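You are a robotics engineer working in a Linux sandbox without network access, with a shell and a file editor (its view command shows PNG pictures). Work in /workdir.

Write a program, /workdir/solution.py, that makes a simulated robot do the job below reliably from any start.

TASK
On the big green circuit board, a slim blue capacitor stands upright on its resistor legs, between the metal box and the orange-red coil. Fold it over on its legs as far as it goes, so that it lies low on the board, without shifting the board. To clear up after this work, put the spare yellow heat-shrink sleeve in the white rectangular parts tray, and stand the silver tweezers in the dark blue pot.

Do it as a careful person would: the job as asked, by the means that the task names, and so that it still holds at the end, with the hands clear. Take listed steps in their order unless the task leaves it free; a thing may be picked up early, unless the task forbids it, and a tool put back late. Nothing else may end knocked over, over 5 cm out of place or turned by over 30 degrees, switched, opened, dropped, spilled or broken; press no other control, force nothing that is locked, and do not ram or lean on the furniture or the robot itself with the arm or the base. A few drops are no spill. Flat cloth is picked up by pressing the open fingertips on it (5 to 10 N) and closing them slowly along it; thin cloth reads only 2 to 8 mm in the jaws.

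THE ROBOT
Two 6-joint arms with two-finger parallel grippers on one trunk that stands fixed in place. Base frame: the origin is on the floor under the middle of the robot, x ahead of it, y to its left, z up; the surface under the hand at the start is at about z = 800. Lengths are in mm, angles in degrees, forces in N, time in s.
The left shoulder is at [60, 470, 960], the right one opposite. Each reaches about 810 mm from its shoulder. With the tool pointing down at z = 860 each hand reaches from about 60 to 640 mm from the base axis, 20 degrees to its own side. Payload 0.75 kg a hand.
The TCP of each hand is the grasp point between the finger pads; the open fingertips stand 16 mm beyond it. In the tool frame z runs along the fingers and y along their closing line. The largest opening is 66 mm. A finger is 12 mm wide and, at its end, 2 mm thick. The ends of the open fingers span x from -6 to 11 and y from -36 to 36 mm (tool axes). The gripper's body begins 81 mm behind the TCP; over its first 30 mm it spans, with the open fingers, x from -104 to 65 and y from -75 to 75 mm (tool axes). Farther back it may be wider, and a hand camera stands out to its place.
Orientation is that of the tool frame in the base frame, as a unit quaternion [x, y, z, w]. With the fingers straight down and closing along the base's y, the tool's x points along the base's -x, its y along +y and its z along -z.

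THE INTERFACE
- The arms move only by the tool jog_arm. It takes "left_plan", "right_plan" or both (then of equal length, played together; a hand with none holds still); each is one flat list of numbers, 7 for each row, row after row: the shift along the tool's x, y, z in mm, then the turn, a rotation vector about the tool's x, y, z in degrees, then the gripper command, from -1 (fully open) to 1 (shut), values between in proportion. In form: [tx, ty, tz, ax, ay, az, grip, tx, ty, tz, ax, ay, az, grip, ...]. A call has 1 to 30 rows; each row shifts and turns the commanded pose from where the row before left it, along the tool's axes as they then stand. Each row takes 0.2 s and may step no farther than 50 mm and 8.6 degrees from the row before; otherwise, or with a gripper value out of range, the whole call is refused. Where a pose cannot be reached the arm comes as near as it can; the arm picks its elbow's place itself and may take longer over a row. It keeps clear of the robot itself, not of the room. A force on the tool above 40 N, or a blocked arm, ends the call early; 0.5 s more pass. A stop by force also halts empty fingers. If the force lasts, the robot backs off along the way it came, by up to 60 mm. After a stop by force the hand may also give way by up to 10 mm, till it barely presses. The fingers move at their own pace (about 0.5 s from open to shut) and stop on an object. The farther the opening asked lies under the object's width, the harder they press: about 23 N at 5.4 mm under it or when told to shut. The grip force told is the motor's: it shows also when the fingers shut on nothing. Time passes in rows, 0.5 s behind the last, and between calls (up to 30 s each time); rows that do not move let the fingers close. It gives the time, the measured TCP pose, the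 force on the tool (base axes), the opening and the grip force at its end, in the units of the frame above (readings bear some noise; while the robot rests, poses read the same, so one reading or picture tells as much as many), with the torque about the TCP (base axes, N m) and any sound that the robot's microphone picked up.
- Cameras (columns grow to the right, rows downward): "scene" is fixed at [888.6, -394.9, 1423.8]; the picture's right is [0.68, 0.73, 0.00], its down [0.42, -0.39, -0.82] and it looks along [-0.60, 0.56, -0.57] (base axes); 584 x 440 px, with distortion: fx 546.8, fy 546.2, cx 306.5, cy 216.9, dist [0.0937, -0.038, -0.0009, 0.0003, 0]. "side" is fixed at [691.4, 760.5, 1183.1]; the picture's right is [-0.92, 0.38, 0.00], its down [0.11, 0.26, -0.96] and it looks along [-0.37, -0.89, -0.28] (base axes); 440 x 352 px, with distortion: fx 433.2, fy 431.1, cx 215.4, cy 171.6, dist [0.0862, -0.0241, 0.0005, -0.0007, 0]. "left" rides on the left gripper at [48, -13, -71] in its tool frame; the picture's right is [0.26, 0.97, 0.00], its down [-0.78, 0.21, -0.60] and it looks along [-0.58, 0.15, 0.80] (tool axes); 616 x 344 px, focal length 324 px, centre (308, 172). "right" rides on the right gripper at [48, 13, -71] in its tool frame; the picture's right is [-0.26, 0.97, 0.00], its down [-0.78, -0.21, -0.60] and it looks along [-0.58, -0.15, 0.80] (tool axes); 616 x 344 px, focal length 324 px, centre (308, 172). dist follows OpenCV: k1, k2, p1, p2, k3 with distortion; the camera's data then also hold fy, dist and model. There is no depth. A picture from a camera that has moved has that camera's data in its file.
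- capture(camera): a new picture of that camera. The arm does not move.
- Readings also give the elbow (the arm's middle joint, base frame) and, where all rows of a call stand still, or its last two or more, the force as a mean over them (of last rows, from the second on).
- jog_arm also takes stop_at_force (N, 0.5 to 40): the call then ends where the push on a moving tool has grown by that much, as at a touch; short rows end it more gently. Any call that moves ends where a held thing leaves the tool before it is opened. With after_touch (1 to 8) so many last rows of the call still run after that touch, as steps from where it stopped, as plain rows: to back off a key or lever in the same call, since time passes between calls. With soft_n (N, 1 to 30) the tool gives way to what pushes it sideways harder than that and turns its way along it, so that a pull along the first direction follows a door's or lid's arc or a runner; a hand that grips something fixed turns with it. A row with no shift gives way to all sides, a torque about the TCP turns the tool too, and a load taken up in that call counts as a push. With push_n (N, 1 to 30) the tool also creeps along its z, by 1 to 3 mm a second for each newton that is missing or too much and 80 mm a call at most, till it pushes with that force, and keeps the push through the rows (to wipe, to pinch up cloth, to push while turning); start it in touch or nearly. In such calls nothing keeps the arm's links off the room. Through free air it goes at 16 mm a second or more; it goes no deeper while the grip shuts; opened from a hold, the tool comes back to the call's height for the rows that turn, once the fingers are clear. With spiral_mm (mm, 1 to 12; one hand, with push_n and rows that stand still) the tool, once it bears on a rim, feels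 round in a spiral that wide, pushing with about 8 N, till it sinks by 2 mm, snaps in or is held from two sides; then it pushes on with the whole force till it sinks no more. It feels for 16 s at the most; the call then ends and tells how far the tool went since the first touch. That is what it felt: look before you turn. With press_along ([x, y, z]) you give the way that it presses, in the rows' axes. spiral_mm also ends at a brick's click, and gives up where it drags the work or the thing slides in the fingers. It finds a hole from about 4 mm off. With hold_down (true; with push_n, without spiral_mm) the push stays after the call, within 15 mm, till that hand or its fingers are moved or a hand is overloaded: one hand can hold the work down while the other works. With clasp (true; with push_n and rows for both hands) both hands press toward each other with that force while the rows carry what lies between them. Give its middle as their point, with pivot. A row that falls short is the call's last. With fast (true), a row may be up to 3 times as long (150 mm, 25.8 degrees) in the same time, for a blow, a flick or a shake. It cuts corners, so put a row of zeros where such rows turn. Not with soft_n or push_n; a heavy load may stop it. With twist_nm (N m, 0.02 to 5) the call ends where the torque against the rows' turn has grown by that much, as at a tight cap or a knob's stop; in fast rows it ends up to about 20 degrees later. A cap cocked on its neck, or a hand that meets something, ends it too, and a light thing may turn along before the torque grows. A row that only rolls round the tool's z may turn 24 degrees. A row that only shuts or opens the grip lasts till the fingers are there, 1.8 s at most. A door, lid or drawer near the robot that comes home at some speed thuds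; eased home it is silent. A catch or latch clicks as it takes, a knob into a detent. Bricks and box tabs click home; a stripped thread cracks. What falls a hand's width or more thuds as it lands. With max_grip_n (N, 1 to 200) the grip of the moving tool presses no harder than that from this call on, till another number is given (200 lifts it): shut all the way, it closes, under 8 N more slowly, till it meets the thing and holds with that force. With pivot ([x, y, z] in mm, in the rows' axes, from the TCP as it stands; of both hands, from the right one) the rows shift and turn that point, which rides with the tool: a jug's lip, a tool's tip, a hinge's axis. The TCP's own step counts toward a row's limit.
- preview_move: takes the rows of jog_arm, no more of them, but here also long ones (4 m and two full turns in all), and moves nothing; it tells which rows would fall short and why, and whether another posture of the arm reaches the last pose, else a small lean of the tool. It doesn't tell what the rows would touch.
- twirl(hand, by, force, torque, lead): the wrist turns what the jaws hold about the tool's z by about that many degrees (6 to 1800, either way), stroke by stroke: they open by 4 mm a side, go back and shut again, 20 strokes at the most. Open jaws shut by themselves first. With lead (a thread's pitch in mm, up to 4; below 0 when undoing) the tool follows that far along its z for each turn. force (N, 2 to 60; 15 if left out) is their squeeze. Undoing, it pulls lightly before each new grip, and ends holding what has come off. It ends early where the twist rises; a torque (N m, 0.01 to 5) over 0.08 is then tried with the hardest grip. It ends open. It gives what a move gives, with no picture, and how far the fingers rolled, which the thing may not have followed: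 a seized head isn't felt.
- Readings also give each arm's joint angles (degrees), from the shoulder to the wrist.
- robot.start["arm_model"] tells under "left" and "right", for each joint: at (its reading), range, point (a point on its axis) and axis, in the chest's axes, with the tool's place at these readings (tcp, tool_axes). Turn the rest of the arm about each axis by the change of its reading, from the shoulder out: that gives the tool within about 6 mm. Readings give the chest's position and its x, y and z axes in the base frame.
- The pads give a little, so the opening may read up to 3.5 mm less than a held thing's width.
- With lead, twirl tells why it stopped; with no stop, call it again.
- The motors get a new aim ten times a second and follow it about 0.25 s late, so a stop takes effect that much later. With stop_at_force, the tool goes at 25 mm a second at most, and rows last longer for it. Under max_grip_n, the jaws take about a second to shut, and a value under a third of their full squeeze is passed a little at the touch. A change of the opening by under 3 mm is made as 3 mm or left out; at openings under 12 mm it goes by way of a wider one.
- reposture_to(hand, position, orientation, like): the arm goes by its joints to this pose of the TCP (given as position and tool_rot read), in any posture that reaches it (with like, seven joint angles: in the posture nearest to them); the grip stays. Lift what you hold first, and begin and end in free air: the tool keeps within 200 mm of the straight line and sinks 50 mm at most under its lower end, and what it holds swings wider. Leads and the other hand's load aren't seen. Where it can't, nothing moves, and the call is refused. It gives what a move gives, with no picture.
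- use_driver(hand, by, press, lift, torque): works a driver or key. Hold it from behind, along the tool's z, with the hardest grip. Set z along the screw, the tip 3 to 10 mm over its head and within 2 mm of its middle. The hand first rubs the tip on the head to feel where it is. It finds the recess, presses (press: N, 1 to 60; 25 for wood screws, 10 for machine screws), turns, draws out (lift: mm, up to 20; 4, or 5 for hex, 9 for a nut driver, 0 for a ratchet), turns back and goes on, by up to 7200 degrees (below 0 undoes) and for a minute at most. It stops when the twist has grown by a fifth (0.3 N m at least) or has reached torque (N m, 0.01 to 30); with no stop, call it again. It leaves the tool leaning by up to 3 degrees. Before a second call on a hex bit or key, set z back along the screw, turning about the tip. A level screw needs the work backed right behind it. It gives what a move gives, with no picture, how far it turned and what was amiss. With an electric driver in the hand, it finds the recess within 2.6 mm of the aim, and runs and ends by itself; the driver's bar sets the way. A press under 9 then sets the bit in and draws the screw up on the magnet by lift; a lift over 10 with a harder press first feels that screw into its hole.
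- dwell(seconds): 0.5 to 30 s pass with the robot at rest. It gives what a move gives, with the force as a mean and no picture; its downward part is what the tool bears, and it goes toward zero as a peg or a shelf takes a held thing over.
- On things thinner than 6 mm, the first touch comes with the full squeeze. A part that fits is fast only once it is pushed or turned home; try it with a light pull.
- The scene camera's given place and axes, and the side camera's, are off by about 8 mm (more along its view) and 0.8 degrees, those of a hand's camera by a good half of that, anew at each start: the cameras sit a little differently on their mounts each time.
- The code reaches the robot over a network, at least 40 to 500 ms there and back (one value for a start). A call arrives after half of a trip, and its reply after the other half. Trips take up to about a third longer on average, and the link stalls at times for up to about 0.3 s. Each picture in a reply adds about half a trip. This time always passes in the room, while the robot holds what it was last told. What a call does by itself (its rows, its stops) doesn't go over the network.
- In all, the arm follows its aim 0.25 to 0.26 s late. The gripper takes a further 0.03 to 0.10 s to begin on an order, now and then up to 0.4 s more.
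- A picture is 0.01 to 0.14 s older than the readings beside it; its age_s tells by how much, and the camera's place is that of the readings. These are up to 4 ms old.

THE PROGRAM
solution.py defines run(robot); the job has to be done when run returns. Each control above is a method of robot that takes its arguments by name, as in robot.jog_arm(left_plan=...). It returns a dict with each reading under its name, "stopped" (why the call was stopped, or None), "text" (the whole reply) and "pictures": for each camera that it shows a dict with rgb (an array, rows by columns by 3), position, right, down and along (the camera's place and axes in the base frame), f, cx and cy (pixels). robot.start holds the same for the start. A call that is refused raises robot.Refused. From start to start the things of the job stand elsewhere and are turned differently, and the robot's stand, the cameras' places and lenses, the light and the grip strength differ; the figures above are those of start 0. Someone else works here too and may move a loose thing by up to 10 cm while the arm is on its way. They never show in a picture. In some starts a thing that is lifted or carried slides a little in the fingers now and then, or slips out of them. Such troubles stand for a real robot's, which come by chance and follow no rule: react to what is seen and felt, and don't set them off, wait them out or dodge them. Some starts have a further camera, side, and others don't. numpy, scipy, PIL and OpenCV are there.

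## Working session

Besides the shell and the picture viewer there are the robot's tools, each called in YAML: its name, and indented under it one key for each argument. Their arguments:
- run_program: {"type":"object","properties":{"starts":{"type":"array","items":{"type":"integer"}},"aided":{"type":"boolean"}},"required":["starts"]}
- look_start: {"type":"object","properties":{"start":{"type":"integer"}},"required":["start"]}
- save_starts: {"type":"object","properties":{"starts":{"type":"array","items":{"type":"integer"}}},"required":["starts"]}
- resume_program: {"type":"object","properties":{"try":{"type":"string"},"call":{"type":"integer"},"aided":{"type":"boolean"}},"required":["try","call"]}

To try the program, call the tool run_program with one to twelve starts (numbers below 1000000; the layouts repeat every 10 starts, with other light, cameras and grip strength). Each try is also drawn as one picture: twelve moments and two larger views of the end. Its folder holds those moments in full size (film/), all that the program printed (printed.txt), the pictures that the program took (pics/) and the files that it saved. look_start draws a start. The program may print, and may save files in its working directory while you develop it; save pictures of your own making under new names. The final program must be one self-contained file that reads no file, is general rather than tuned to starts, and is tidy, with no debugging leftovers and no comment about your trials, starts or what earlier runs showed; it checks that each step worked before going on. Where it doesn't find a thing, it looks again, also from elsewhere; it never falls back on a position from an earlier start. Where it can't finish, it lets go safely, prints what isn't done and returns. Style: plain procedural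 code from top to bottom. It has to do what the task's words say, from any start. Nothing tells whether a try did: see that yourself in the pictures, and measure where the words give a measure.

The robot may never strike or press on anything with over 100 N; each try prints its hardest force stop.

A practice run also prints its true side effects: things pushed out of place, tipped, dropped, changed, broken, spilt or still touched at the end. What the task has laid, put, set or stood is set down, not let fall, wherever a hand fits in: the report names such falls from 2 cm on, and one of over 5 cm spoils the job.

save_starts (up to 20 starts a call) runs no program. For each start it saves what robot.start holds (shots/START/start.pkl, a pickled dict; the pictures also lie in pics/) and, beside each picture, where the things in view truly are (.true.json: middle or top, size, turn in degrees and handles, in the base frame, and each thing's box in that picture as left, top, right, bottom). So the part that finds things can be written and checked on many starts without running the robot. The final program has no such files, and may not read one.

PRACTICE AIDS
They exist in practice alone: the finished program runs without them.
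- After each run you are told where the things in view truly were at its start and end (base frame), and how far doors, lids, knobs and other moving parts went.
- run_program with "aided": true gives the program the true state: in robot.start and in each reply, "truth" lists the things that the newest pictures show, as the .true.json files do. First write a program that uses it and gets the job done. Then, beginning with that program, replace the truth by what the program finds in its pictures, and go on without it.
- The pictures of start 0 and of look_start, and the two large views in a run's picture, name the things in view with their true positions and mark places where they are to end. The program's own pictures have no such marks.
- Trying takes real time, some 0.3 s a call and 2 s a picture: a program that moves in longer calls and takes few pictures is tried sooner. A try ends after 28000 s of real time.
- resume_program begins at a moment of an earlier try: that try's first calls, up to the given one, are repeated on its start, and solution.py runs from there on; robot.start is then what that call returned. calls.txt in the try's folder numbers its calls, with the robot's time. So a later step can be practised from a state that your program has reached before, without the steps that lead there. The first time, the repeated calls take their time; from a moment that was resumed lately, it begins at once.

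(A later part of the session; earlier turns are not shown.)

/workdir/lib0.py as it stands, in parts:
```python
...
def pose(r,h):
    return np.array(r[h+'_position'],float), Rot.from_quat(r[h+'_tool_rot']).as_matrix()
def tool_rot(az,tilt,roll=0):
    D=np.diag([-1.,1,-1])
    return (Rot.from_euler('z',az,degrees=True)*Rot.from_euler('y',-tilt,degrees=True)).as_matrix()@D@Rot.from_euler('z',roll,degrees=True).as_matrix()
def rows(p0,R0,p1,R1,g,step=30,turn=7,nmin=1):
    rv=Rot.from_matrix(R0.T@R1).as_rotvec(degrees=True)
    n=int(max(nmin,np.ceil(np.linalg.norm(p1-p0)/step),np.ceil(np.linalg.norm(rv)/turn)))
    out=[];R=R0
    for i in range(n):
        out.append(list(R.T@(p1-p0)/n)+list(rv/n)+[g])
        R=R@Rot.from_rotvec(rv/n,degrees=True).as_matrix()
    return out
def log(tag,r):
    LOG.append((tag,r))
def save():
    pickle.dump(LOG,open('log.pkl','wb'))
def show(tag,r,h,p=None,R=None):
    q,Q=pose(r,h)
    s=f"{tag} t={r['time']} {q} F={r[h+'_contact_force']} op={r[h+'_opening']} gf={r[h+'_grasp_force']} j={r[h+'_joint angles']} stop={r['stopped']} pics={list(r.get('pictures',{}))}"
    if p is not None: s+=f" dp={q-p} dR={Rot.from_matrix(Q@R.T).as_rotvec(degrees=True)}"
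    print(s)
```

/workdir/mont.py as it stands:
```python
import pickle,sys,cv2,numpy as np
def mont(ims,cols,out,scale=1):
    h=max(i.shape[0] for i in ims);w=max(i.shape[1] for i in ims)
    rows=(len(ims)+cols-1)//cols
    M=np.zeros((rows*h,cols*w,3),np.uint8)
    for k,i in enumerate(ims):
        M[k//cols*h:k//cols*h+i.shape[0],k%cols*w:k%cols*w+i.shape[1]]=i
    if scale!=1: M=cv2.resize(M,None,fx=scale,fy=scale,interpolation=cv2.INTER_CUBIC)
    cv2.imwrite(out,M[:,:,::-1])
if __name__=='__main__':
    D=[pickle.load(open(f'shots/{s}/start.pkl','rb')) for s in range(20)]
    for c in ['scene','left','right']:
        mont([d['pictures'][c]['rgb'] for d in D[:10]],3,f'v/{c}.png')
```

View /workdir/v/a.png

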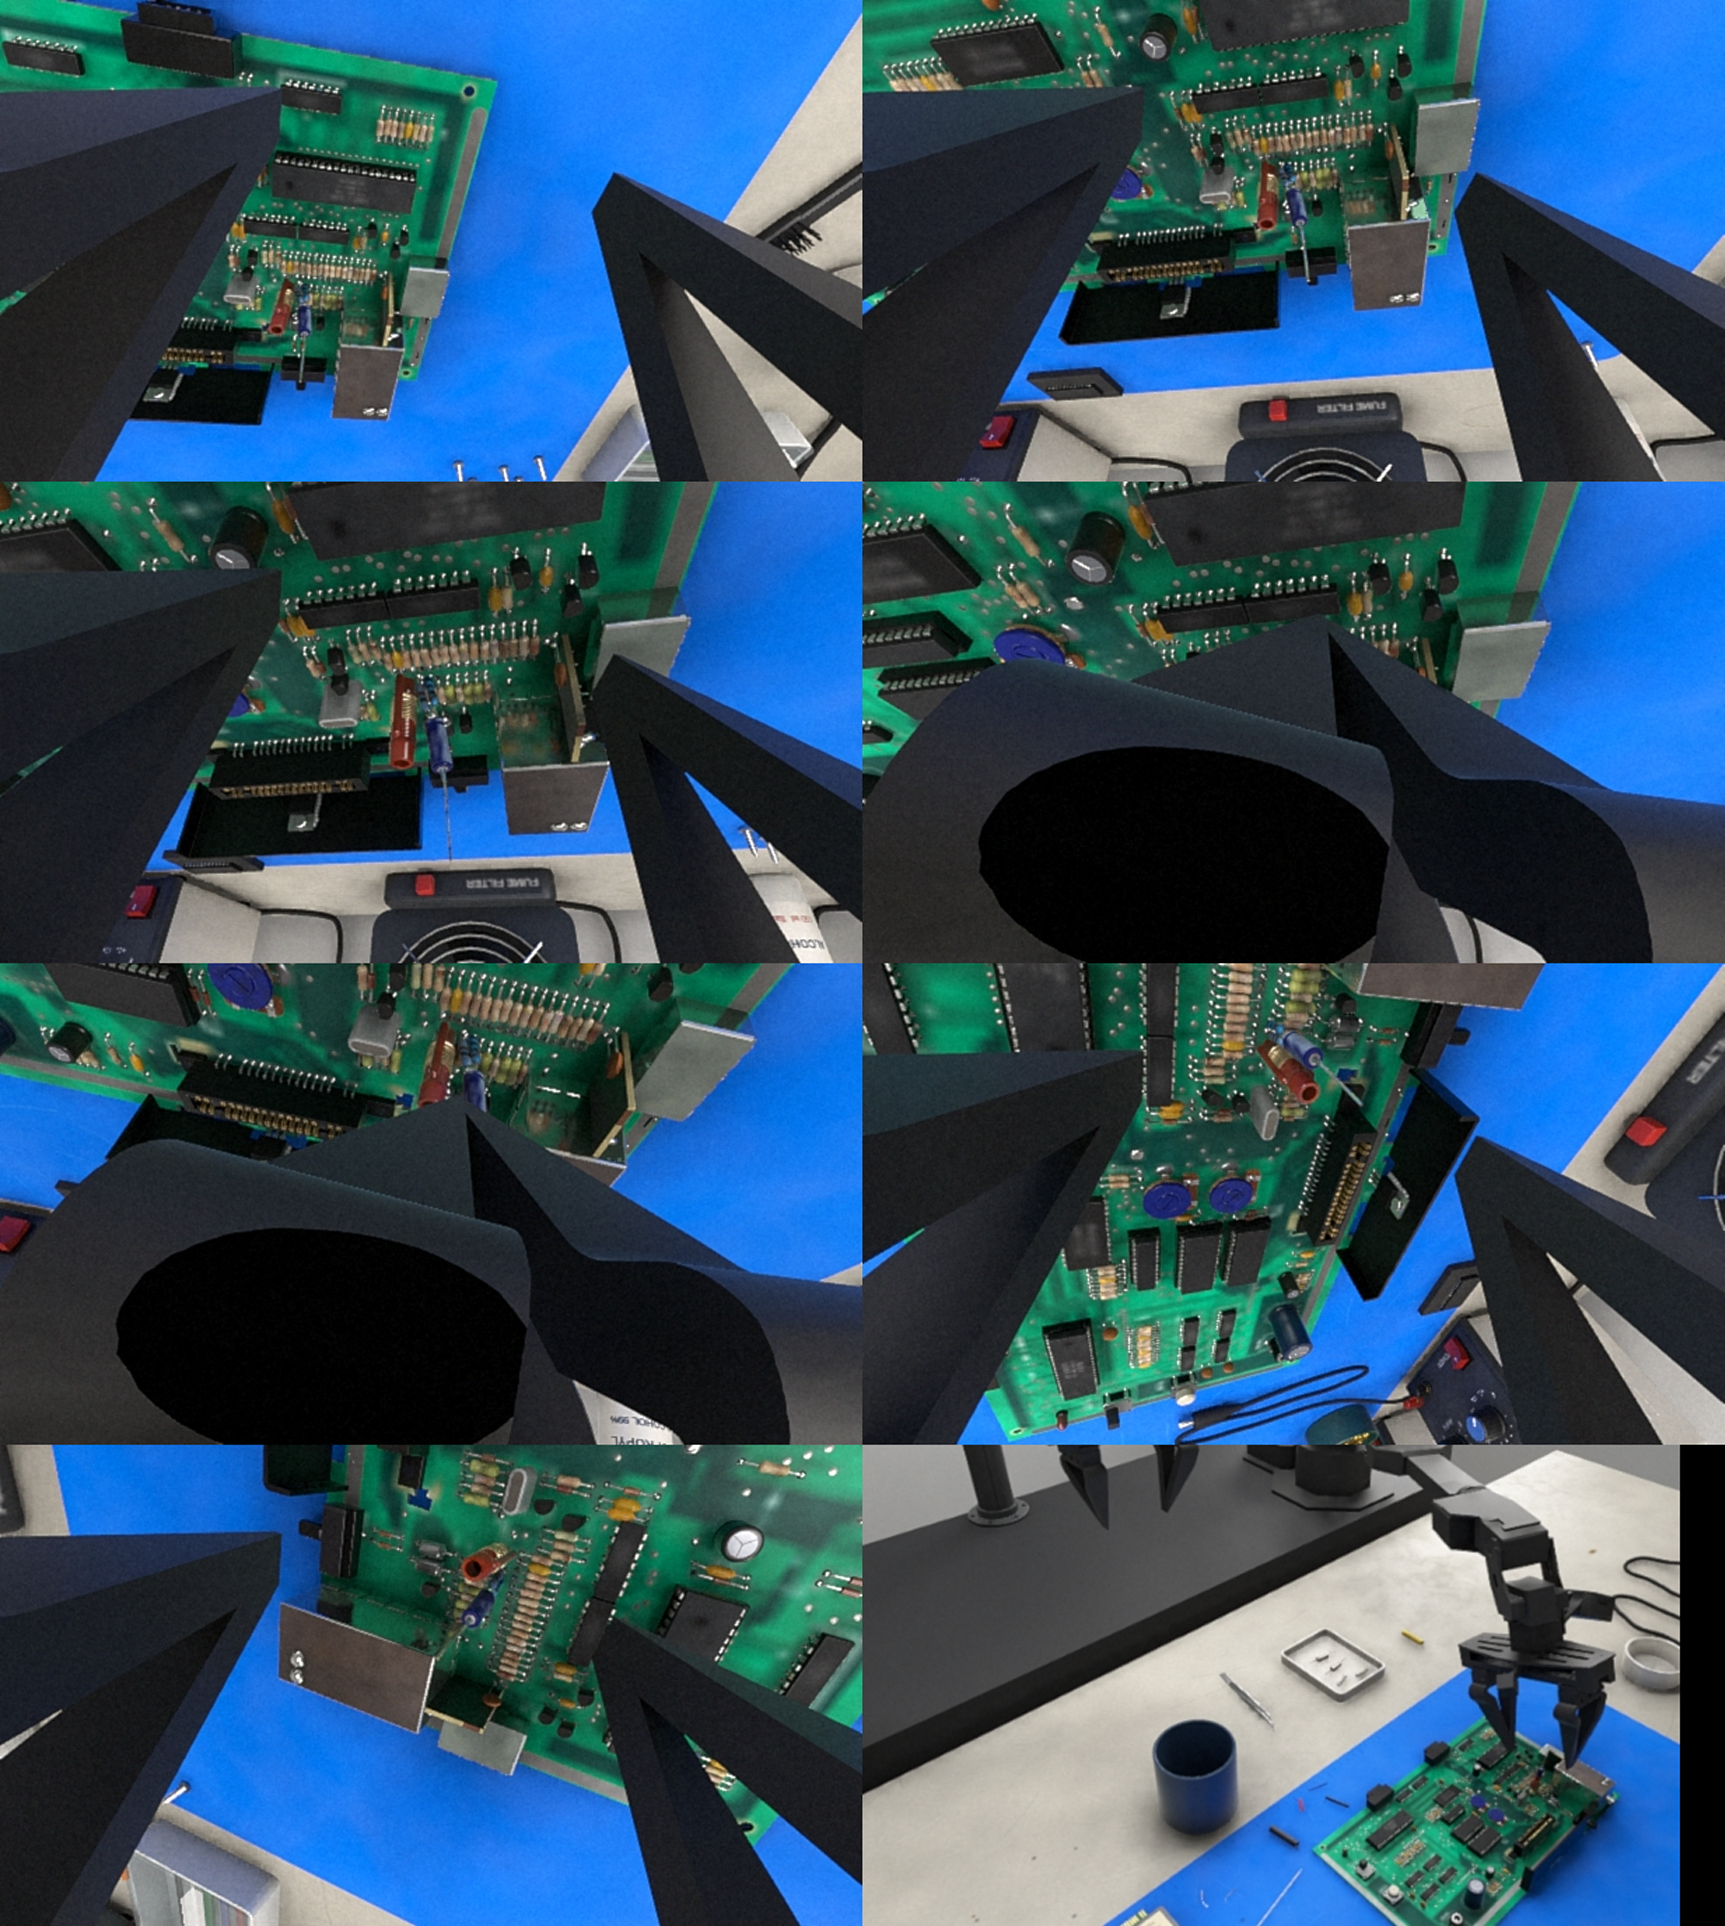

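```bash
cd /workdir; python3 -c "
import pickle,cv2,numpy as np
from mont import mont
L=dict(pickle.load(open('runs/003_start0/log.pkl','rb')))
ims=[]
for t,c in [('dc',(320,190)),('gc',(310,80)),('hc',(330,120)),('cc',(310,150))]:
    ims.append(cv2.resize(cv2.getRectSubPix(L[t]['pictures']['left']['rgb'],(160,130),c),None,fx=5,fy=5,interpolation=cv2.INTER_CUBIC))
mont(ims,2,'v/a.png')
for t in L['hc']['truth']: print(t)
"
```

```text
{'name': 'upright blue capacitor', 'centre': [663.0, 161.0, 824.0], 'handles': [[663.0, 162.0, 828.0]], 'moves': 'turns', 'axis': [0.0, 1.0, 0.0], 'pivot': [663.0, 157.0, 806.0], 'now': -0.0, 'shut_open': [0.0, 68.0]}
{'name': 'wide heat-shrink sleeve', 'centre': [410.0, 270.0, 803.0], 'size': [7.0, 7.0, 32.0], 'yaw': -90.0, 'tilt': 90, 'foot_top_z': [800.0, 807.0]}
{'name': 'white parts tray', 'top': [380.0, 150.0, 803.0], 'size': [76.0, 102.0], 'yaw': -90.0}
{'name': 'curved tweezers', 'centre': [357.0, 31.0, 801.0], 'size': [121.0, 10.0, 2.0], 'yaw': 173.0, 'tilt': 0, 'foot_top_z': [800.0, 802.0]}
{'name': 'tool pot', 'centre': [443.0, -106.0, 840.0], 'size': [80.0, 80.0, 80.0], 'yaw': 17.0, 'tilt': 0, 'foot_top_z': [800.0, 880.0]}
{'name': 'video chip', 'centre': [609.0, 172.0, 811.0], 'size': [52.0, 15.0, 3.0], 'yaw': -90.0, 'tilt': 0, 'foot_top_z': [810.0, 813.0]}
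{'name': 'hue trimmer wheel', 'centre': [658.0, 99.0, 810.0], 'moves': 'turns', 'axis': [0.0, 0.0, -1.0], 'pivot': [658.0, 99.0, 809.0], 'now': -0.0, 'shut_open': [-130.0, 130.0]}
{'name': 'phase trimmer wheel', 'centre': [636.0, 100.0, 810.0], 'moves': 'turns', 'axis': [0.0, 0.0, -1.0], 'pivot': [636.0, 100.0, 809.0], 'now': -0.0, 'shut_open': [-130.0, 130.0]}
{'name': 'console circuit board', 'centre': [643.0, 79.0, 819.0], 'size': [282.0, 172.0, 33.0], 'yaw': -90.0, 'tilt': 0, 'foot_top_z': [802.0, 835.0]}
{'name': 'channel switch', 'centre': [726.0, 160.0, 810.0], 'moves': 'slides', 'axis': [0.0, 1.0, 0.0], 'now': 0.0, 'shut_open': [0.0, 5.0]}
{'name': 'ram two memory chip', 'centre': [649.0, 66.0, 811.0], 'size': [34.0, 14.0, 3.0], 'yaw': -90.0, 'tilt': 0, 'foot_top_z': [810.0, 813.0]}
{'name': 'bus buffer chip', 'centre': [629.0, 70.0, 811.0], 'size': [27.0, 8.0, 3.0], 'yaw': -90.0, 'tilt': 0, 'foot_top_z': [810.0, 813.0]}
{'name': 'ram one memory chip', 'centre': [669.0, 65.0, 811.0], 'size': [34.0, 15.0, 3.0], 'yaw': -90.0, 'tilt': 0, 'foot_top_z': [810.0, 813.0]}
{'name': 'blue bench mat', 'centre': [675.0, 20.0, 801.0], 'size': [640.0, 360.0, 2.0], 'yaw': -90.0, 'tilt': 0, 'foot_top_z': [800.0, 802.0]}
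{'name': 'processor chip', 'centre': [600.0, 8.0, 811.0], 'size': [52.0, 15.0, 3.0], 'yaw': -90.0, 'tilt': 0, 'foot_top_z': [810.0, 813.0]}
{'name': 'reset button', 'centre': [649.0, -44.0, 814.0], 'moves': 'slides', 'axis': [0.0, 0.0, -1.0], 'now': -0.0, 'shut_open': [0.0, 2.0]}
```

View /workdir/v/a.png

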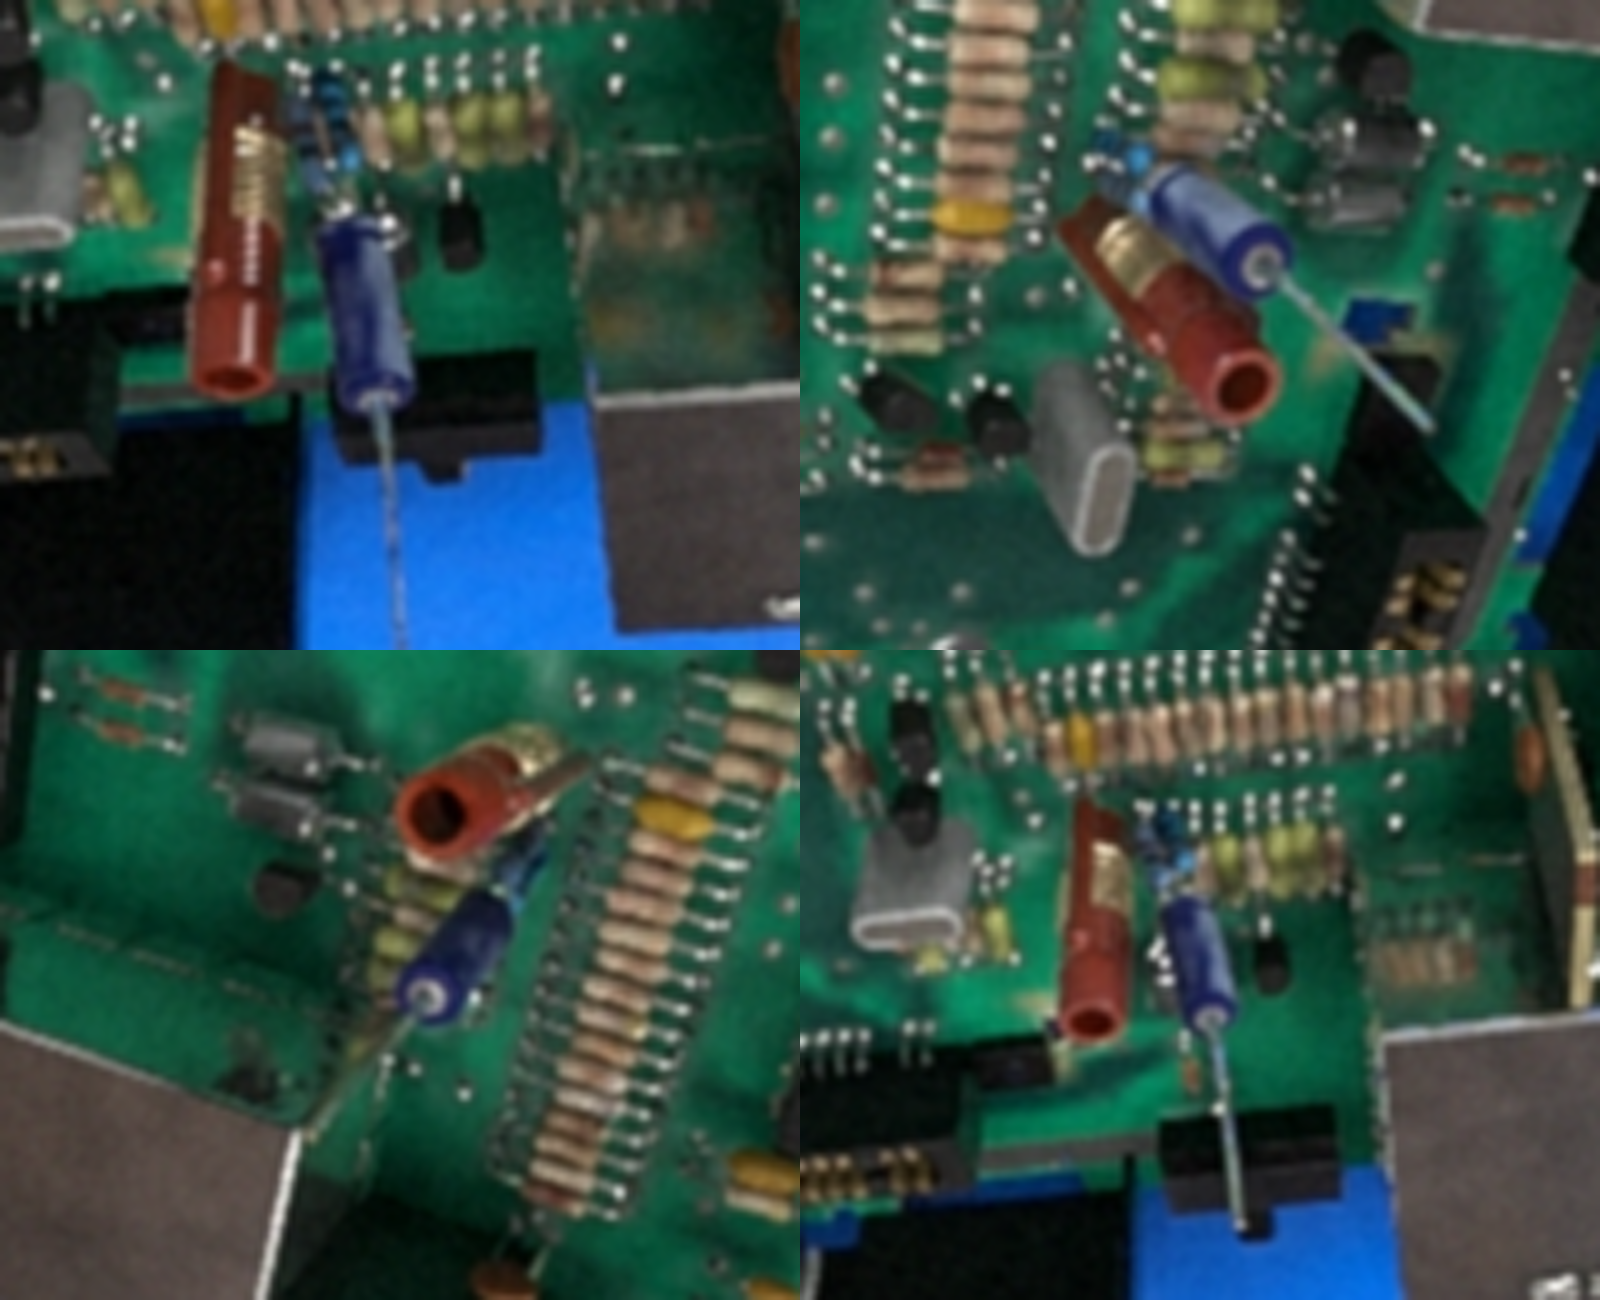

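```bash
cd /workdir; cat > kin.py <<'E'
import numpy as np
from scipy.spatial.transform import Rotation as Rot
J=[0,1,3,4,5,6]
def fk(m,q,jac=False):
    R=np.eye(3);t=np.array([0,0,960.]);ax=[];pt=[]
    for k,j in enumerate(J):
        a=np.array(m['axis'][j]);a=a/np.linalg.norm(a);c=np.array(m['point'][j])
        ax.append(R@a);pt.append(R@c+t)
        Q=Rot.from_rotvec(a*np.radians(q[k]-m['at'][j])).as_matrix()
        t=t+R@(c-Q@c);R=R@Q
    p=R@np.array(m['tcp'])+t
    T=Rot.from_matrix(R@np.array(m['tool_axes']).T).as_matrix()
    if jac:
        return p,T,np.array([np.r_[np.cross(a,p-c)*np.pi/180,a] for a,c in zip(ax,pt)]).T
    return p,T
def ik(m,p,R,q0):
    q=np.array(q0,float)
    for i in range(60):
        a,T,Jc=fk(m,q,True)
        e=np.r_[p-a,Rot.from_matrix(R@T.T).as_rotvec(degrees=True)]
        if np.abs(e).max()<1e-3:break
        d=np.linalg.solve(Jc.T@Jc+1e-3*np.eye(6),Jc.T@e)
        q+=d*min(1,15/np.abs(d).max())
    return q
E
python3 -c "
from lib0 import *
from kin import *
np.set_printoptions(precision=2)
L=dict(pickle.load(open('runs/003_start0/log.pkl','rb')))
m=L['start']['arm_model']['left']
for t,p,R in [('a',[520,190,950],tool_rot(0,0)),('b',[570,190,900],tool_rot(0,0)),('c',[620,170,880],tool_rot(-20,15)),('d',[630,170,865],tool_rot(-20,25)),('e',[630,170,865],tool_rot(-20,25)),('f',[650,160,865],tool_rot(-20,25,-20)),('g',[650,160,875],tool_rot(-20,25,70)),('h',[660,160,875],tool_rot(-20,25,-110))]:
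    r=L[t];q=np.array(r['left_joint angles'])[J]
    a,T=fk(m,q);b,U=pose(r,'left')
    qc=ik(m,np.array(p),R,q); qm=ik(m,b,U,q)
    print(t,'fkerr',a-b,'q',qm,'q-qc',qm-qc, r['left_contact_force'],r['left_moment'])
"
cat > e2.py <<'E'
def run(robot):
    r=robot.start; log('start',r)
    h='left'
    p,R=pose(r,h)
    def go(p1,R1,g,tag,pic=False,extra=0,**kw):
        nonlocal p,R,r
        p1=np.array(p1,float)
        rs=rows(p,R,p1,R1,g,**kw)+[[0]*6+[g]]*extra
        r=robot.jog_arm(left_plan=[float(x) for w in rs for x in w])
        p,R=p1,R1
        r['cmd']=(p,R); r.pop('truth',0)
        show(tag,r,h,p,R); log(tag,r)
        if pic: c=robot.capture(camera='left'); log(tag+'c',c)
    R1=tool_rot(-20,25)
    go([620,170,920],R1,-1,'in')
    for i in range(3): go(p,R,-1,'wait',extra=4)
    for name,d in [('+x',[4,0,0]),('-x',[-4,0,0]),('-z',[0,0,-4]),('+z',[0,0,4]),('+y',[0,3,0]),('-y',[0,-3,0]),('+x',[4,0,0])]:
        for i in range(7): go(p+d,R,-1,name)
    for i in range(2): go(p,R,-1,'wait',extra=9)
    save()
E
cat lib0.py e2.py > solution.py
```

```text
a fkerr [-0.   -0.23 -0.29] q [31.34 39.84 50.05  0.3  90.39 31.19] q-qc [ 0.02 -0.19 -0.26  0.28  0.68 -0.1 ] [-21.5, 12.8, -5.2] [-0.1, -0.34, 0.02]
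b fkerr [ 0.15 -0.18 -0.35] q [28.81 56.8  28.24  0.25 95.67 28.67] q-qc [ 0.04  0.47 -1.06  0.23  1.25 -0.05] [-26.2, 14.7, -3.7] [-0.07, -0.27, 0.02]
c fkerr [ 0.46 -0.02  0.39] q [28.88 57.99 31.27 -1.97 76.76  9.44] q-qc [-0.02  0.91 -1.69  0.4   1.56  0.28] [8.2, -4.3, 4.2] [0.09, 0.3, 0.01]
d fkerr [ 0.12 -0.06  0.29] q [28.89 52.65 50.66 -4.38 54.75 10.84] q-qc [-0.03  2.97 -1.73  0.3   1.41 -0.02] [27.6, -13.5, -4.2] [0.07, 0.24, 0.01]
e fkerr [-0.01  0.02 -0.01] q [28.88 52.16 51.88 -4.62 53.6  10.99] q-qc [-0.04  2.48 -0.51  0.07  0.26  0.14] [26.7, -14.5, -4.3] [0.13, 0.36, 0.04]
f fkerr [ 0.07  0.31 -0.01] q [28.89 57.31 37.45 -3.87 60.89 29.65] q-qc [ 0.06  0.24 -0.65  0.4   0.7  -0.45] [-27.8, 14.6, -0.3] [-0.07, -0.29, -0.08]
g fkerr [ 0.12 -0.45  0.6 ] q [ 28.87  57.35  35.69  -3.98  62.69 -59.77] q-qc [ 0.03  0.6  -1.15  0.29  0.92  0.23] [-27.0, 15.4, -1.3] [-0.21, -0.23, -0.01]
h fkerr [-0.02 -0.45  0.45] q [ 28.56  61.73  27.11  -3.6   66.49 118.64] q-qc [ 0.2   0.44 -0.81  0.22  0.44 -0.45] [-26.2, 14.0, -1.0] [-0.17, -0.23, -0.06]
```

run_program:
  starts: [0]

```text
start 0: the program ran to its end; ended at 51 s after 55 calls; force stops 0; side effects: none; picture: runs/004_start0/film.png
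truly, at the start (base frame, mm): upright blue capacitor middle [663.0, 161.0, 824.0], turned to -0.0 degrees (shut 0.0, open 68.0); wide heat-shrink sleeve middle [410.0, 270.0, 803.0], turned -90.0 degrees; white parts tray top [380.0, 150.0, 803.0], turned -90.0 degrees; curved tweezers middle [357.0, 31.0, 801.0], turned 173.0 degrees; tool pot middle [443.0, -106.0, 840.0], turned 17.0 degrees; tweezers leaf middle [357.0, 31.0, 805.0], turned to 5.0 degrees (shut 5.0, open 0.0); cement resistor middle [362.0, 150.0, 806.0], turned -96.0 degrees; cement resistor middle [386.0, 150.0, 806.0], turned -82.0 degrees; one-amp ceramic fuse middle [416.0, 166.0, 806.0], turned -90.0 degrees; white parts tray middle [380.0, 150.0, 807.0], turned -90.0 degrees; two-amp ceramic fuse middle [410.0, 136.0, 806.0], turned -70.0 degrees; fine heat-shrink sleeve middle [510.0, -2.0, 803.0], turned -15.0 degrees; wide heat-shrink sleeve middle [534.0, -72.0, 805.0], turned -80.0 degrees; thin heat-shrink sleeve middle [538.0, -2.0, 803.0], turned -70.0 degrees; solid-core audio wire middle [581.0, -122.0, 803.0], turned -90.0 degrees; processor chip middle [600.0, 8.0, 811.0], turned -90.0 degrees
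truly, at the end (base frame, mm): upright blue capacitor middle [663.0, 161.0, 824.0], turned to -0.0 degrees (shut 0.0, open 68.0); wide heat-shrink sleeve middle [410.0, 270.0, 803.0], turned -90.0 degrees; white parts tray top [380.0, 150.0, 803.0], turned -90.0 degrees; curved tweezers middle [357.0, 31.0, 801.0], turned 173.0 degrees; tool pot middle [443.0, -106.0, 840.0], turned 17.0 degrees; video chip middle [609.0, 172.0, 811.0], turned -90.0 degrees; phase trimmer wheel middle [636.0, 100.0, 810.0], turned to -0.0 degrees (shut -130.0, open 130.0); hue trimmer wheel middle [658.0, 99.0, 810.0], turned to -0.0 degrees (shut -130.0, open 130.0); console circuit board middle [643.0, 79.0, 819.0], turned -90.0 degrees; channel switch middle [726.0, 160.0, 810.0], slid to 0.0 (shut 0.0, open 5.0); bus buffer chip middle [629.0, 70.0, 811.0], turned -90.0 degrees; ram two memory chip middle [649.0, 66.0, 811.0], turned -90.0 degrees; ram one memory chip middle [669.0, 65.0, 811.0], turned -90.0 degrees; blue bench mat middle [675.0, 20.0, 801.0], turned -90.0 degrees; processor chip middle [600.0, 8.0, 811.0], turned -90.0 degrees; thin heat-shrink sleeve middle [538.0, -2.0, 803.0], turned -70.0 degrees
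truly, parts that move: upright blue capacitor turns from 0 (shut) to 68 (open) degrees: -0 at the start, -0 to -0 on the way, -0 at the end; tweezers leaf turns from 5 (shut) to 0 (open) degrees: 5 at the start, 5 to 5 on the way, 5 at the end; phase trimmer wheel turns from -130 (shut) to 130 (open) degrees: -0 at the start, -0 to -0 on the way, -0 at the end; hue trimmer wheel turns from -130 (shut) to 130 (open) degrees: -0 at the start, -0 to -0 on the way, -0 at the end; channel switch slides from 0 (shut) to 5 (open) mm: 0 at the start, 0 to 0 on the way, 0 at the end
87.2 900.7] F=[-4.5, 4.0, -5.7] op=66.1 gf=0.2 j=[27.8, 44.2, 0.0, 55.3, -3.6, 57.5, 9.4] stop=None pics=[] dp=[ -1.7   2.2 -19.3] dR=[0.5 1.6 0.2]
-y t=37.0 [619.2 183.9 906.4] F=[-10.8, 5.3, -5.9] op=66.1 gf=0.2 j=[28.1, 44.2, 0.0, 54.4, -3.8, 58.0, 9.7] stop=None pics=[] dp=[ -0.8   1.9 -13.6] dR=[0.3 1.3 0.2]
-y t=37.9 [619.  181.1 909.4] F=[-12.9, 7.5, -4.9] op=66.1 gf=0.0 j=[28.4, 44.1, 0.0, 53.9, -3.9, 58.3, 9.9] stop=None pics=[] dp=[ -1.    2.1 -10.6] dR=[0.2 1.  0.2]
-y t=38.6 [620.2 177.7 916.7] F=[-16.3, 9.7, -3.2] op=66.1 gf=0.0 j=[28.7, 44.1, 0.0, 52.7, -4.0, 58.8, 10.2] stop=None pics=[] dp=[ 0.2  1.7 -3.3] dR=[-0.1  0.4  0.1]
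-y t=39.4 [620.4 174.1 921. ] F=[-22.4, 13.2, -3.0] op=66.1 gf=0.1 j=[29.0, 44.2, 0.0, 51.9, -4.2, 59.2, 10.6] stop=None pics=[] dp=[0.4 1.1 1. ] dR=[-0.3 -0.   0.2]
-y t=40.2 [620.9 172.2 921.2] F=[-22.7, 13.5, -2.0] op=66.1 gf=0.1 j=[29.1, 44.5, 0.0, 51.2, -4.2, 59.5, 10.7] stop=None pics=[] dp=[0.9 2.2 1.2] dR=[-0.3 -0.   0.2]
+x t=41.0 [622.8 170.8 920.9] F=[-25.4, 13.6, -2.9] op=66.1 gf=0.1 j=[29.1, 45.3, 0.0, 49.8, -4.2, 60.2, 10.7] stop=None pics=[] dp=[-1.2  0.8  0.9] dR=[-0.2  0.1  0.3]
+x t=41.7 [626.9 169.2 920.9] F=[-23.5, 13.0, -3.9] op=66.1 gf=0.1 j=[29.1, 46.5, 0.0, 47.6, -4.2, 61.2, 10.5] stop=None pics=[] dp=[-1.1 -0.8  0.9] dR=[-0.2 -0.1  0.1]
+x t=42.5 [630.4 169.4 921.1] F=[-25.0, 12.7, -3.6] op=66.1 gf=0.1 j=[28.9, 47.6, 0.0, 45.6, -4.1, 62.1, 10.1] stop=None pics=[] dp=[-1.6 -0.6  1.1] dR=[-0.2 -0.1  0.1]
+x t=43.3 [634.7 169.2 920.5] F=[-25.5, 13.9, -3.9] op=66.1 gf=0.1 j=[28.7, 48.9, 0.0, 43.1, -3.9, 63.3, 9.8] stop=None pics=[] dp=[-1.3 -0.8  0.5] dR=[-0.2  0.1  0.1]
+x t=44.0 [637.6 168.6 920.6] F=[-25.8, 14.4, -3.4] op=66.1 gf=0.1 j=[28.6, 49.9, 0.0, 41.3, -3.8, 64.1, 9.6] stop=None pics=[] dp=[-2.4 -1.4  0.6] dR=[-0.3 -0.1  0.1]
+x t=44.8 [642.2 168.8 920.3] F=[-27.7, 13.9, -4.6] op=66.1 gf=0.1 j=[28.4, 51.5, 0.0, 38.2, -3.7, 65.5, 9.3] stop=None pics=[] dp=[-1.8 -1.2  0.3] dR=[-0.2  0.1  0.1]
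+x t=45.6 [646.7 168.3 920.4] F=[-28.2, 14.6, -3.9] op=66.1 gf=0.0 j=[28.2, 53.3, 0.0, 34.9, -3.6, 67.1, 9.0] stop=None pics=[] dp=[-1.3 -1.7  0.4] dR=[-0.2  0.1  0.1]
wait t=48.2 [647.1 168.4 920.7] F=[-22.9, 11.9, -3.1] op=66.1 gf=0.0 j=[28.2, 53.4, 0.0, 34.7, -3.5, 67.2, 9.0] stop=None pics=[] dp=[-0.9 -1.6  0.7] dR=[-0.3 -0.   0.1]
wait t=50.8 [647.5 168.6 920.7] F=[-19.5, 8.7, -2.5] op=66.1 gf=0.1 j=[28.2, 53.4, 0.0, 34.6, -3.5, 67.2, 9.0] stop=None pics=[] dp=[-0.5 -1.4  0.7] dR=[-0.3 -0.   0.1]
```

```bash
cd /workdir; cat > an2.py <<'E'
from lib0 import *
from kin import *
import sys
np.set_printoptions(precision=2)
L=pickle.load(open(sys.argv[1]+'/log.pkl','rb'))
h='left'
m=L[0][1]['arm_model'][h]
prev=None
for t,r in L[1:]:
    if 'cmd' not in r: continue
    p,R=r['cmd'];q=np.array(r[h+'_joint angles'])[J]
    b,U=pose(r,h)
    qc=ik(m,np.array(p),R,q); qm=ik(m,b,U,q)
    f=lambda v,n=2:' '.join(f'{x:6.{n}f}' for x in v)
    print(f'{t:5s}',f(qc[1:3]),'|',f((q-qc)[[0,1,2,4]]),'|',f(b-p,1),'|',f(r[h+'_contact_force'],0))
E
python3 an2.py runs/004_start0
```

```text
in     44.73  51.06 |   0.17  -0.73   0.94   0.36 |   -4.3    0.4    1.4 |    -21     12     -1
wait   44.73  51.06 |   0.17  -0.53   0.64   0.16 |   -2.9   -0.2    1.9 |    -20     11     -1
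wait   44.73  51.06 |   0.07  -0.53   0.54   0.16 |   -2.6   -0.2    2.0 |    -18      8     -1
wait   44.73  51.06 |   0.07  -0.53   0.54   0.16 |   -2.6   -0.1    2.0 |    -16      9      0
+x     45.77  49.14 |   0.08  -0.57   0.96  -0.41 |   -2.2   -0.1    0.6 |    -23     12     -4
+x     46.85  47.11 |   0.18  -0.35   0.59  -0.33 |   -1.8   -1.4    0.3 |    -24     13     -4
+x     48.00  44.97 |   0.18  -0.40   0.73  -0.41 |   -1.8   -1.0    0.4 |    -25     14     -3
+x     49.22  42.68 |   0.17  -0.52   0.92  -0.47 |   -2.1   -1.2    0.0 |    -27     14     -4
+x     50.52  40.20 |   0.16  -0.52   1.10  -0.62 |   -2.1   -1.5   -0.5 |    -27     14     -3
+x     51.94  37.50 |   0.15  -0.34   0.70  -0.39 |   -1.5   -2.0   -0.1 |    -28     14     -4
+x     53.52  34.48 |   0.14  -0.12   0.22  -0.11 |   -1.0   -1.8    0.1 |    -28     14     -3
-x     51.94  37.50 |  -0.05   1.86  -0.90   0.42 |    0.0   -0.2  -15.2 |     23    -12      3
-x     50.52  40.20 |  -0.14   2.38  -0.30   0.08 |   -1.1    1.8  -26.0 |     32    -16     -1
-x     49.22  42.68 |  -0.23   2.48  -0.58   0.33 |   -0.5    1.9  -25.1 |     32    -16      1
-x     48.00  44.97 |  -0.22   2.50  -0.77   0.39 |    0.1    1.8  -23.6 |     32    -16      0
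-x     46.85  47.11 |  -0.22   2.65  -1.01   0.57 |    0.2    1.5  -23.4 |     30    -17      1
-x     45.77  49.14 |  -0.22   2.63  -0.94   0.49 |    0.3    1.3  -23.9 |     29    -16     -0
-x     44.73  51.06 |  -0.23   2.37  -0.46   0.16 |   -0.2    2.0  -23.7 |     28    -16     -1
-z     44.85  51.60 |  -0.23   2.25  -0.40   0.22 |   -0.4    1.9  -22.6 |     28    -14     -2
-z     44.99  52.12 |  -0.23   2.11  -0.52   0.27 |   -0.6    1.6  -20.3 |     25    -13      0
-z     45.14  52.61 |  -0.13   1.96  -0.51   0.21 |   -0.3    1.5  -18.8 |     23    -13      1
-z     45.29  53.09 |  -0.13   1.81  -0.29   0.05 |   -0.5    1.4  -18.2 |     22    -12      0
-z     45.46  53.55 |  -0.13   1.64  -0.05   0.07 |   -1.2    1.4  -17.5 |     22    -11      1
-z     45.64  53.99 |  -0.13   1.46  -0.49   0.29 |   -0.4    0.9  -13.3 |     19    -10      1
-z     45.83  54.41 |  -0.13   1.27  -0.41   0.20 |   -0.1    0.9  -11.5 |     17     -9      0
+z     45.64  53.99 |  -0.13   1.46   0.11  -0.31 |   -0.6    1.1  -15.7 |      1      0     -5
+z     45.46  53.55 |  -0.13   1.54   0.55  -0.33 |   -2.2    2.0  -20.3 |     -1      2     -6
+z     45.29  53.09 |  -0.13   1.71   0.51  -0.25 |   -2.7    2.2  -22.1 |     -5      2     -7
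+z     45.14  52.61 |  -0.13   1.76   0.69  -0.39 |   -2.5    2.4  -24.2 |     -4      3     -6
+z     44.99  52.11 |  -0.13   1.91   0.49  -0.33 |   -2.1    2.3  -24.1 |     -3      2     -7
+z     44.85  51.60 |  -0.13   2.05   0.60  -0.38 |   -2.5    2.4  -25.9 |     -3      2     -7
+z     44.73  51.06 |  -0.13   2.07   0.44  -0.34 |   -1.8    1.8  -25.3 |     -3      2     -7
+y     44.31  51.84 |   0.15   2.39  -0.54   0.14 |   -1.4   -0.9  -23.5 |     26    -15     -1
+y     43.89  52.60 |   0.22   2.21  -0.10   0.00 |   -2.5   -1.2  -23.6 |     27    -16      0
+y     43.49  53.34 |   0.20   2.31  -0.44   0.16 |   -2.1   -1.4  -23.3 |     26    -15     -1
+y     43.10  54.06 |   0.27   2.40  -0.46   0.21 |   -2.3   -2.3  -23.5 |     27    -16     -1
+y     42.71  54.77 |   0.25   2.39  -0.57   0.35 |   -2.0   -2.0  -22.9 |     26    -15     -1
+y     42.34  55.46 |   0.23   2.46  -0.76   0.38 |   -1.7   -2.3  -22.9 |     26    -14     -1
+y     41.97  56.13 |   0.21   2.33  -0.53   0.30 |   -1.5   -1.8  -22.1 |     25    -14     -1
-y     42.34  55.46 |  -0.17   1.86   0.24  -0.12 |   -1.5    1.6  -22.3 |      6     -3     -5
-y     42.71  54.77 |  -0.25   1.49   0.53  -0.35 |   -1.7    2.2  -19.3 |     -4      4     -6
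-y     43.10  54.07 |  -0.23   1.10   0.33  -0.19 |   -0.8    1.9  -13.6 |    -11      5     -6
-y     43.49  53.34 |  -0.20   0.61   0.56  -0.24 |   -1.0    2.1  -10.6 |    -13      8     -5
-y     43.89  52.60 |  -0.18   0.21   0.10  -0.10 |    0.2    1.7   -3.3 |    -16     10     -3
-y     44.31  51.84 |  -0.15  -0.11   0.06  -0.06 |    0.4    1.1    1.0 |    -22     13     -3
-y     44.73  51.06 |  -0.33  -0.23   0.14  -0.14 |    0.9    2.2    1.2 |    -23     14     -2
+x     45.77  49.14 |  -0.12  -0.47   0.66  -0.31 |   -1.2    0.8    0.9 |    -25     14     -3
+x     46.85  47.11 |   0.08  -0.35   0.49  -0.23 |   -1.1   -0.8    0.9 |    -24     13     -4
+x     48.00  44.97 |   0.08  -0.40   0.63  -0.31 |   -1.6   -0.6    1.1 |    -25     13     -4
+x     49.22  42.68 |   0.07  -0.32   0.42  -0.17 |   -1.3   -0.8    0.5 |    -26     14     -4
+x     50.52  40.20 |   0.16  -0.62   1.10  -0.52 |   -2.4   -1.4    0.6 |    -26     14     -3
+x     51.94  37.50 |   0.15  -0.44   0.70  -0.39 |   -1.8   -1.2    0.3 |    -28     14     -5
+x     53.52  34.48 |   0.14  -0.22   0.42  -0.21 |   -1.3   -1.7    0.4 |    -28     15     -4
wait   53.52  34.48 |   0.14  -0.12   0.22  -0.11 |   -0.9   -1.6    0.7 |    -23     12     -3
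wait   53.52  34.48 |   0.14  -0.12   0.12  -0.11 |   -0.5   -1.4    0.7 |    -20      9     -2
```

```bash
cd /workdir; cat > e3.py <<'E'
def run(robot):
    r=robot.start; log('start',r)
    cur={h:pose(r,h) for h in ('left','right')}
    cap=[t for t in r['truth'] if 'capac' in t['name']][0]['centre']
    dy=cap[1]-161
    def go(h,p1,R1,g=-1,tag='m',pic=True):
        p1=np.array(p1,float)+[0,dy,0]
        rs=rows(*cur[h],p1,R1,g)
        r=robot.jog_arm(**{h+'_plan':[float(x) for w in rs for x in w]})
        cur[h]=p1,R1
        r['cmd']=cur[h]; r['hand']=h; r.pop('truth',0)
        if pic:
            c=robot.capture(camera=h); r['pic']=c['pictures'][h]; r['truth']=c['truth']
        log(tag,r)
    T=tool_rot
    for p,R in [([380,250,1000],T(0,0)),([420,200,1000],T(-10,0)),([460,150,1000],T(0,0)),([500,130,1000],T(0,0)),([540,130,970],T(0,0)),([560,160,940],T(0,0)),([590,160,920],T(0,10)),
        ([600,170,900],T(0,15)),([620,170,890],T(0,20)),([630,165,880],T(0,25)),([640,160,870],T(0,25)),([650,160,865],T(0,25)),([640,160,920],T(-20,25)),([640,140,910],T(-20,25,30)),
        ([645,140,900],T(-20,25,60)),([650,140,890],T(-20,25,90)),([650,160,885],T(-20,25,70)),([660,170,890],T(-20,25,20)),([660,180,890],T(-20,25,-20)),([660,180,890],T(-20,25,-60)),([665,170,885],T(-20,25,-90)),([670,160,880],T(-20,25,-120)),
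        ([640,130,950],T(-20,30,-120)),([620,130,960],T(-20,30,-80)),([600,110,950],T(-20,25,-40)),([600,90,930],T(-25,25,0)),([590,60,930],T(-30,30,0)),([560,80,940],T(-30,15,20)),([520,100,940],T(-30,0,0)),
        ([470,150,930],T(-20,0,0)),([420,230,930],T(-30,0,0)),([380,230,920],T(-30,15,0)),([360,130,950],T(-10,15,0)),([340,60,980],T(0,15,0)),([400,50,990],T(0,0,0)),([360,250,1050],T(0,0,0))]:
        go('left',p,R)
    for p,R in [([340,-60,1020],T(0,0)),([400,-40,1000],T(0,0)),([440,-40,990],T(20,5)),([480,-60,980],T(30,10)),([520,-60,960],T(30,15)),([540,-40,950],T(40,25)),([480,-120,990],T(30,0)),([400,-160,1000],T(30,10)),([350,-60,1000],T(10,15))]:
        go('right',p,R)
    save()
E
cat lib0.py e3.py > solution.py
```

```text
(no output)
```

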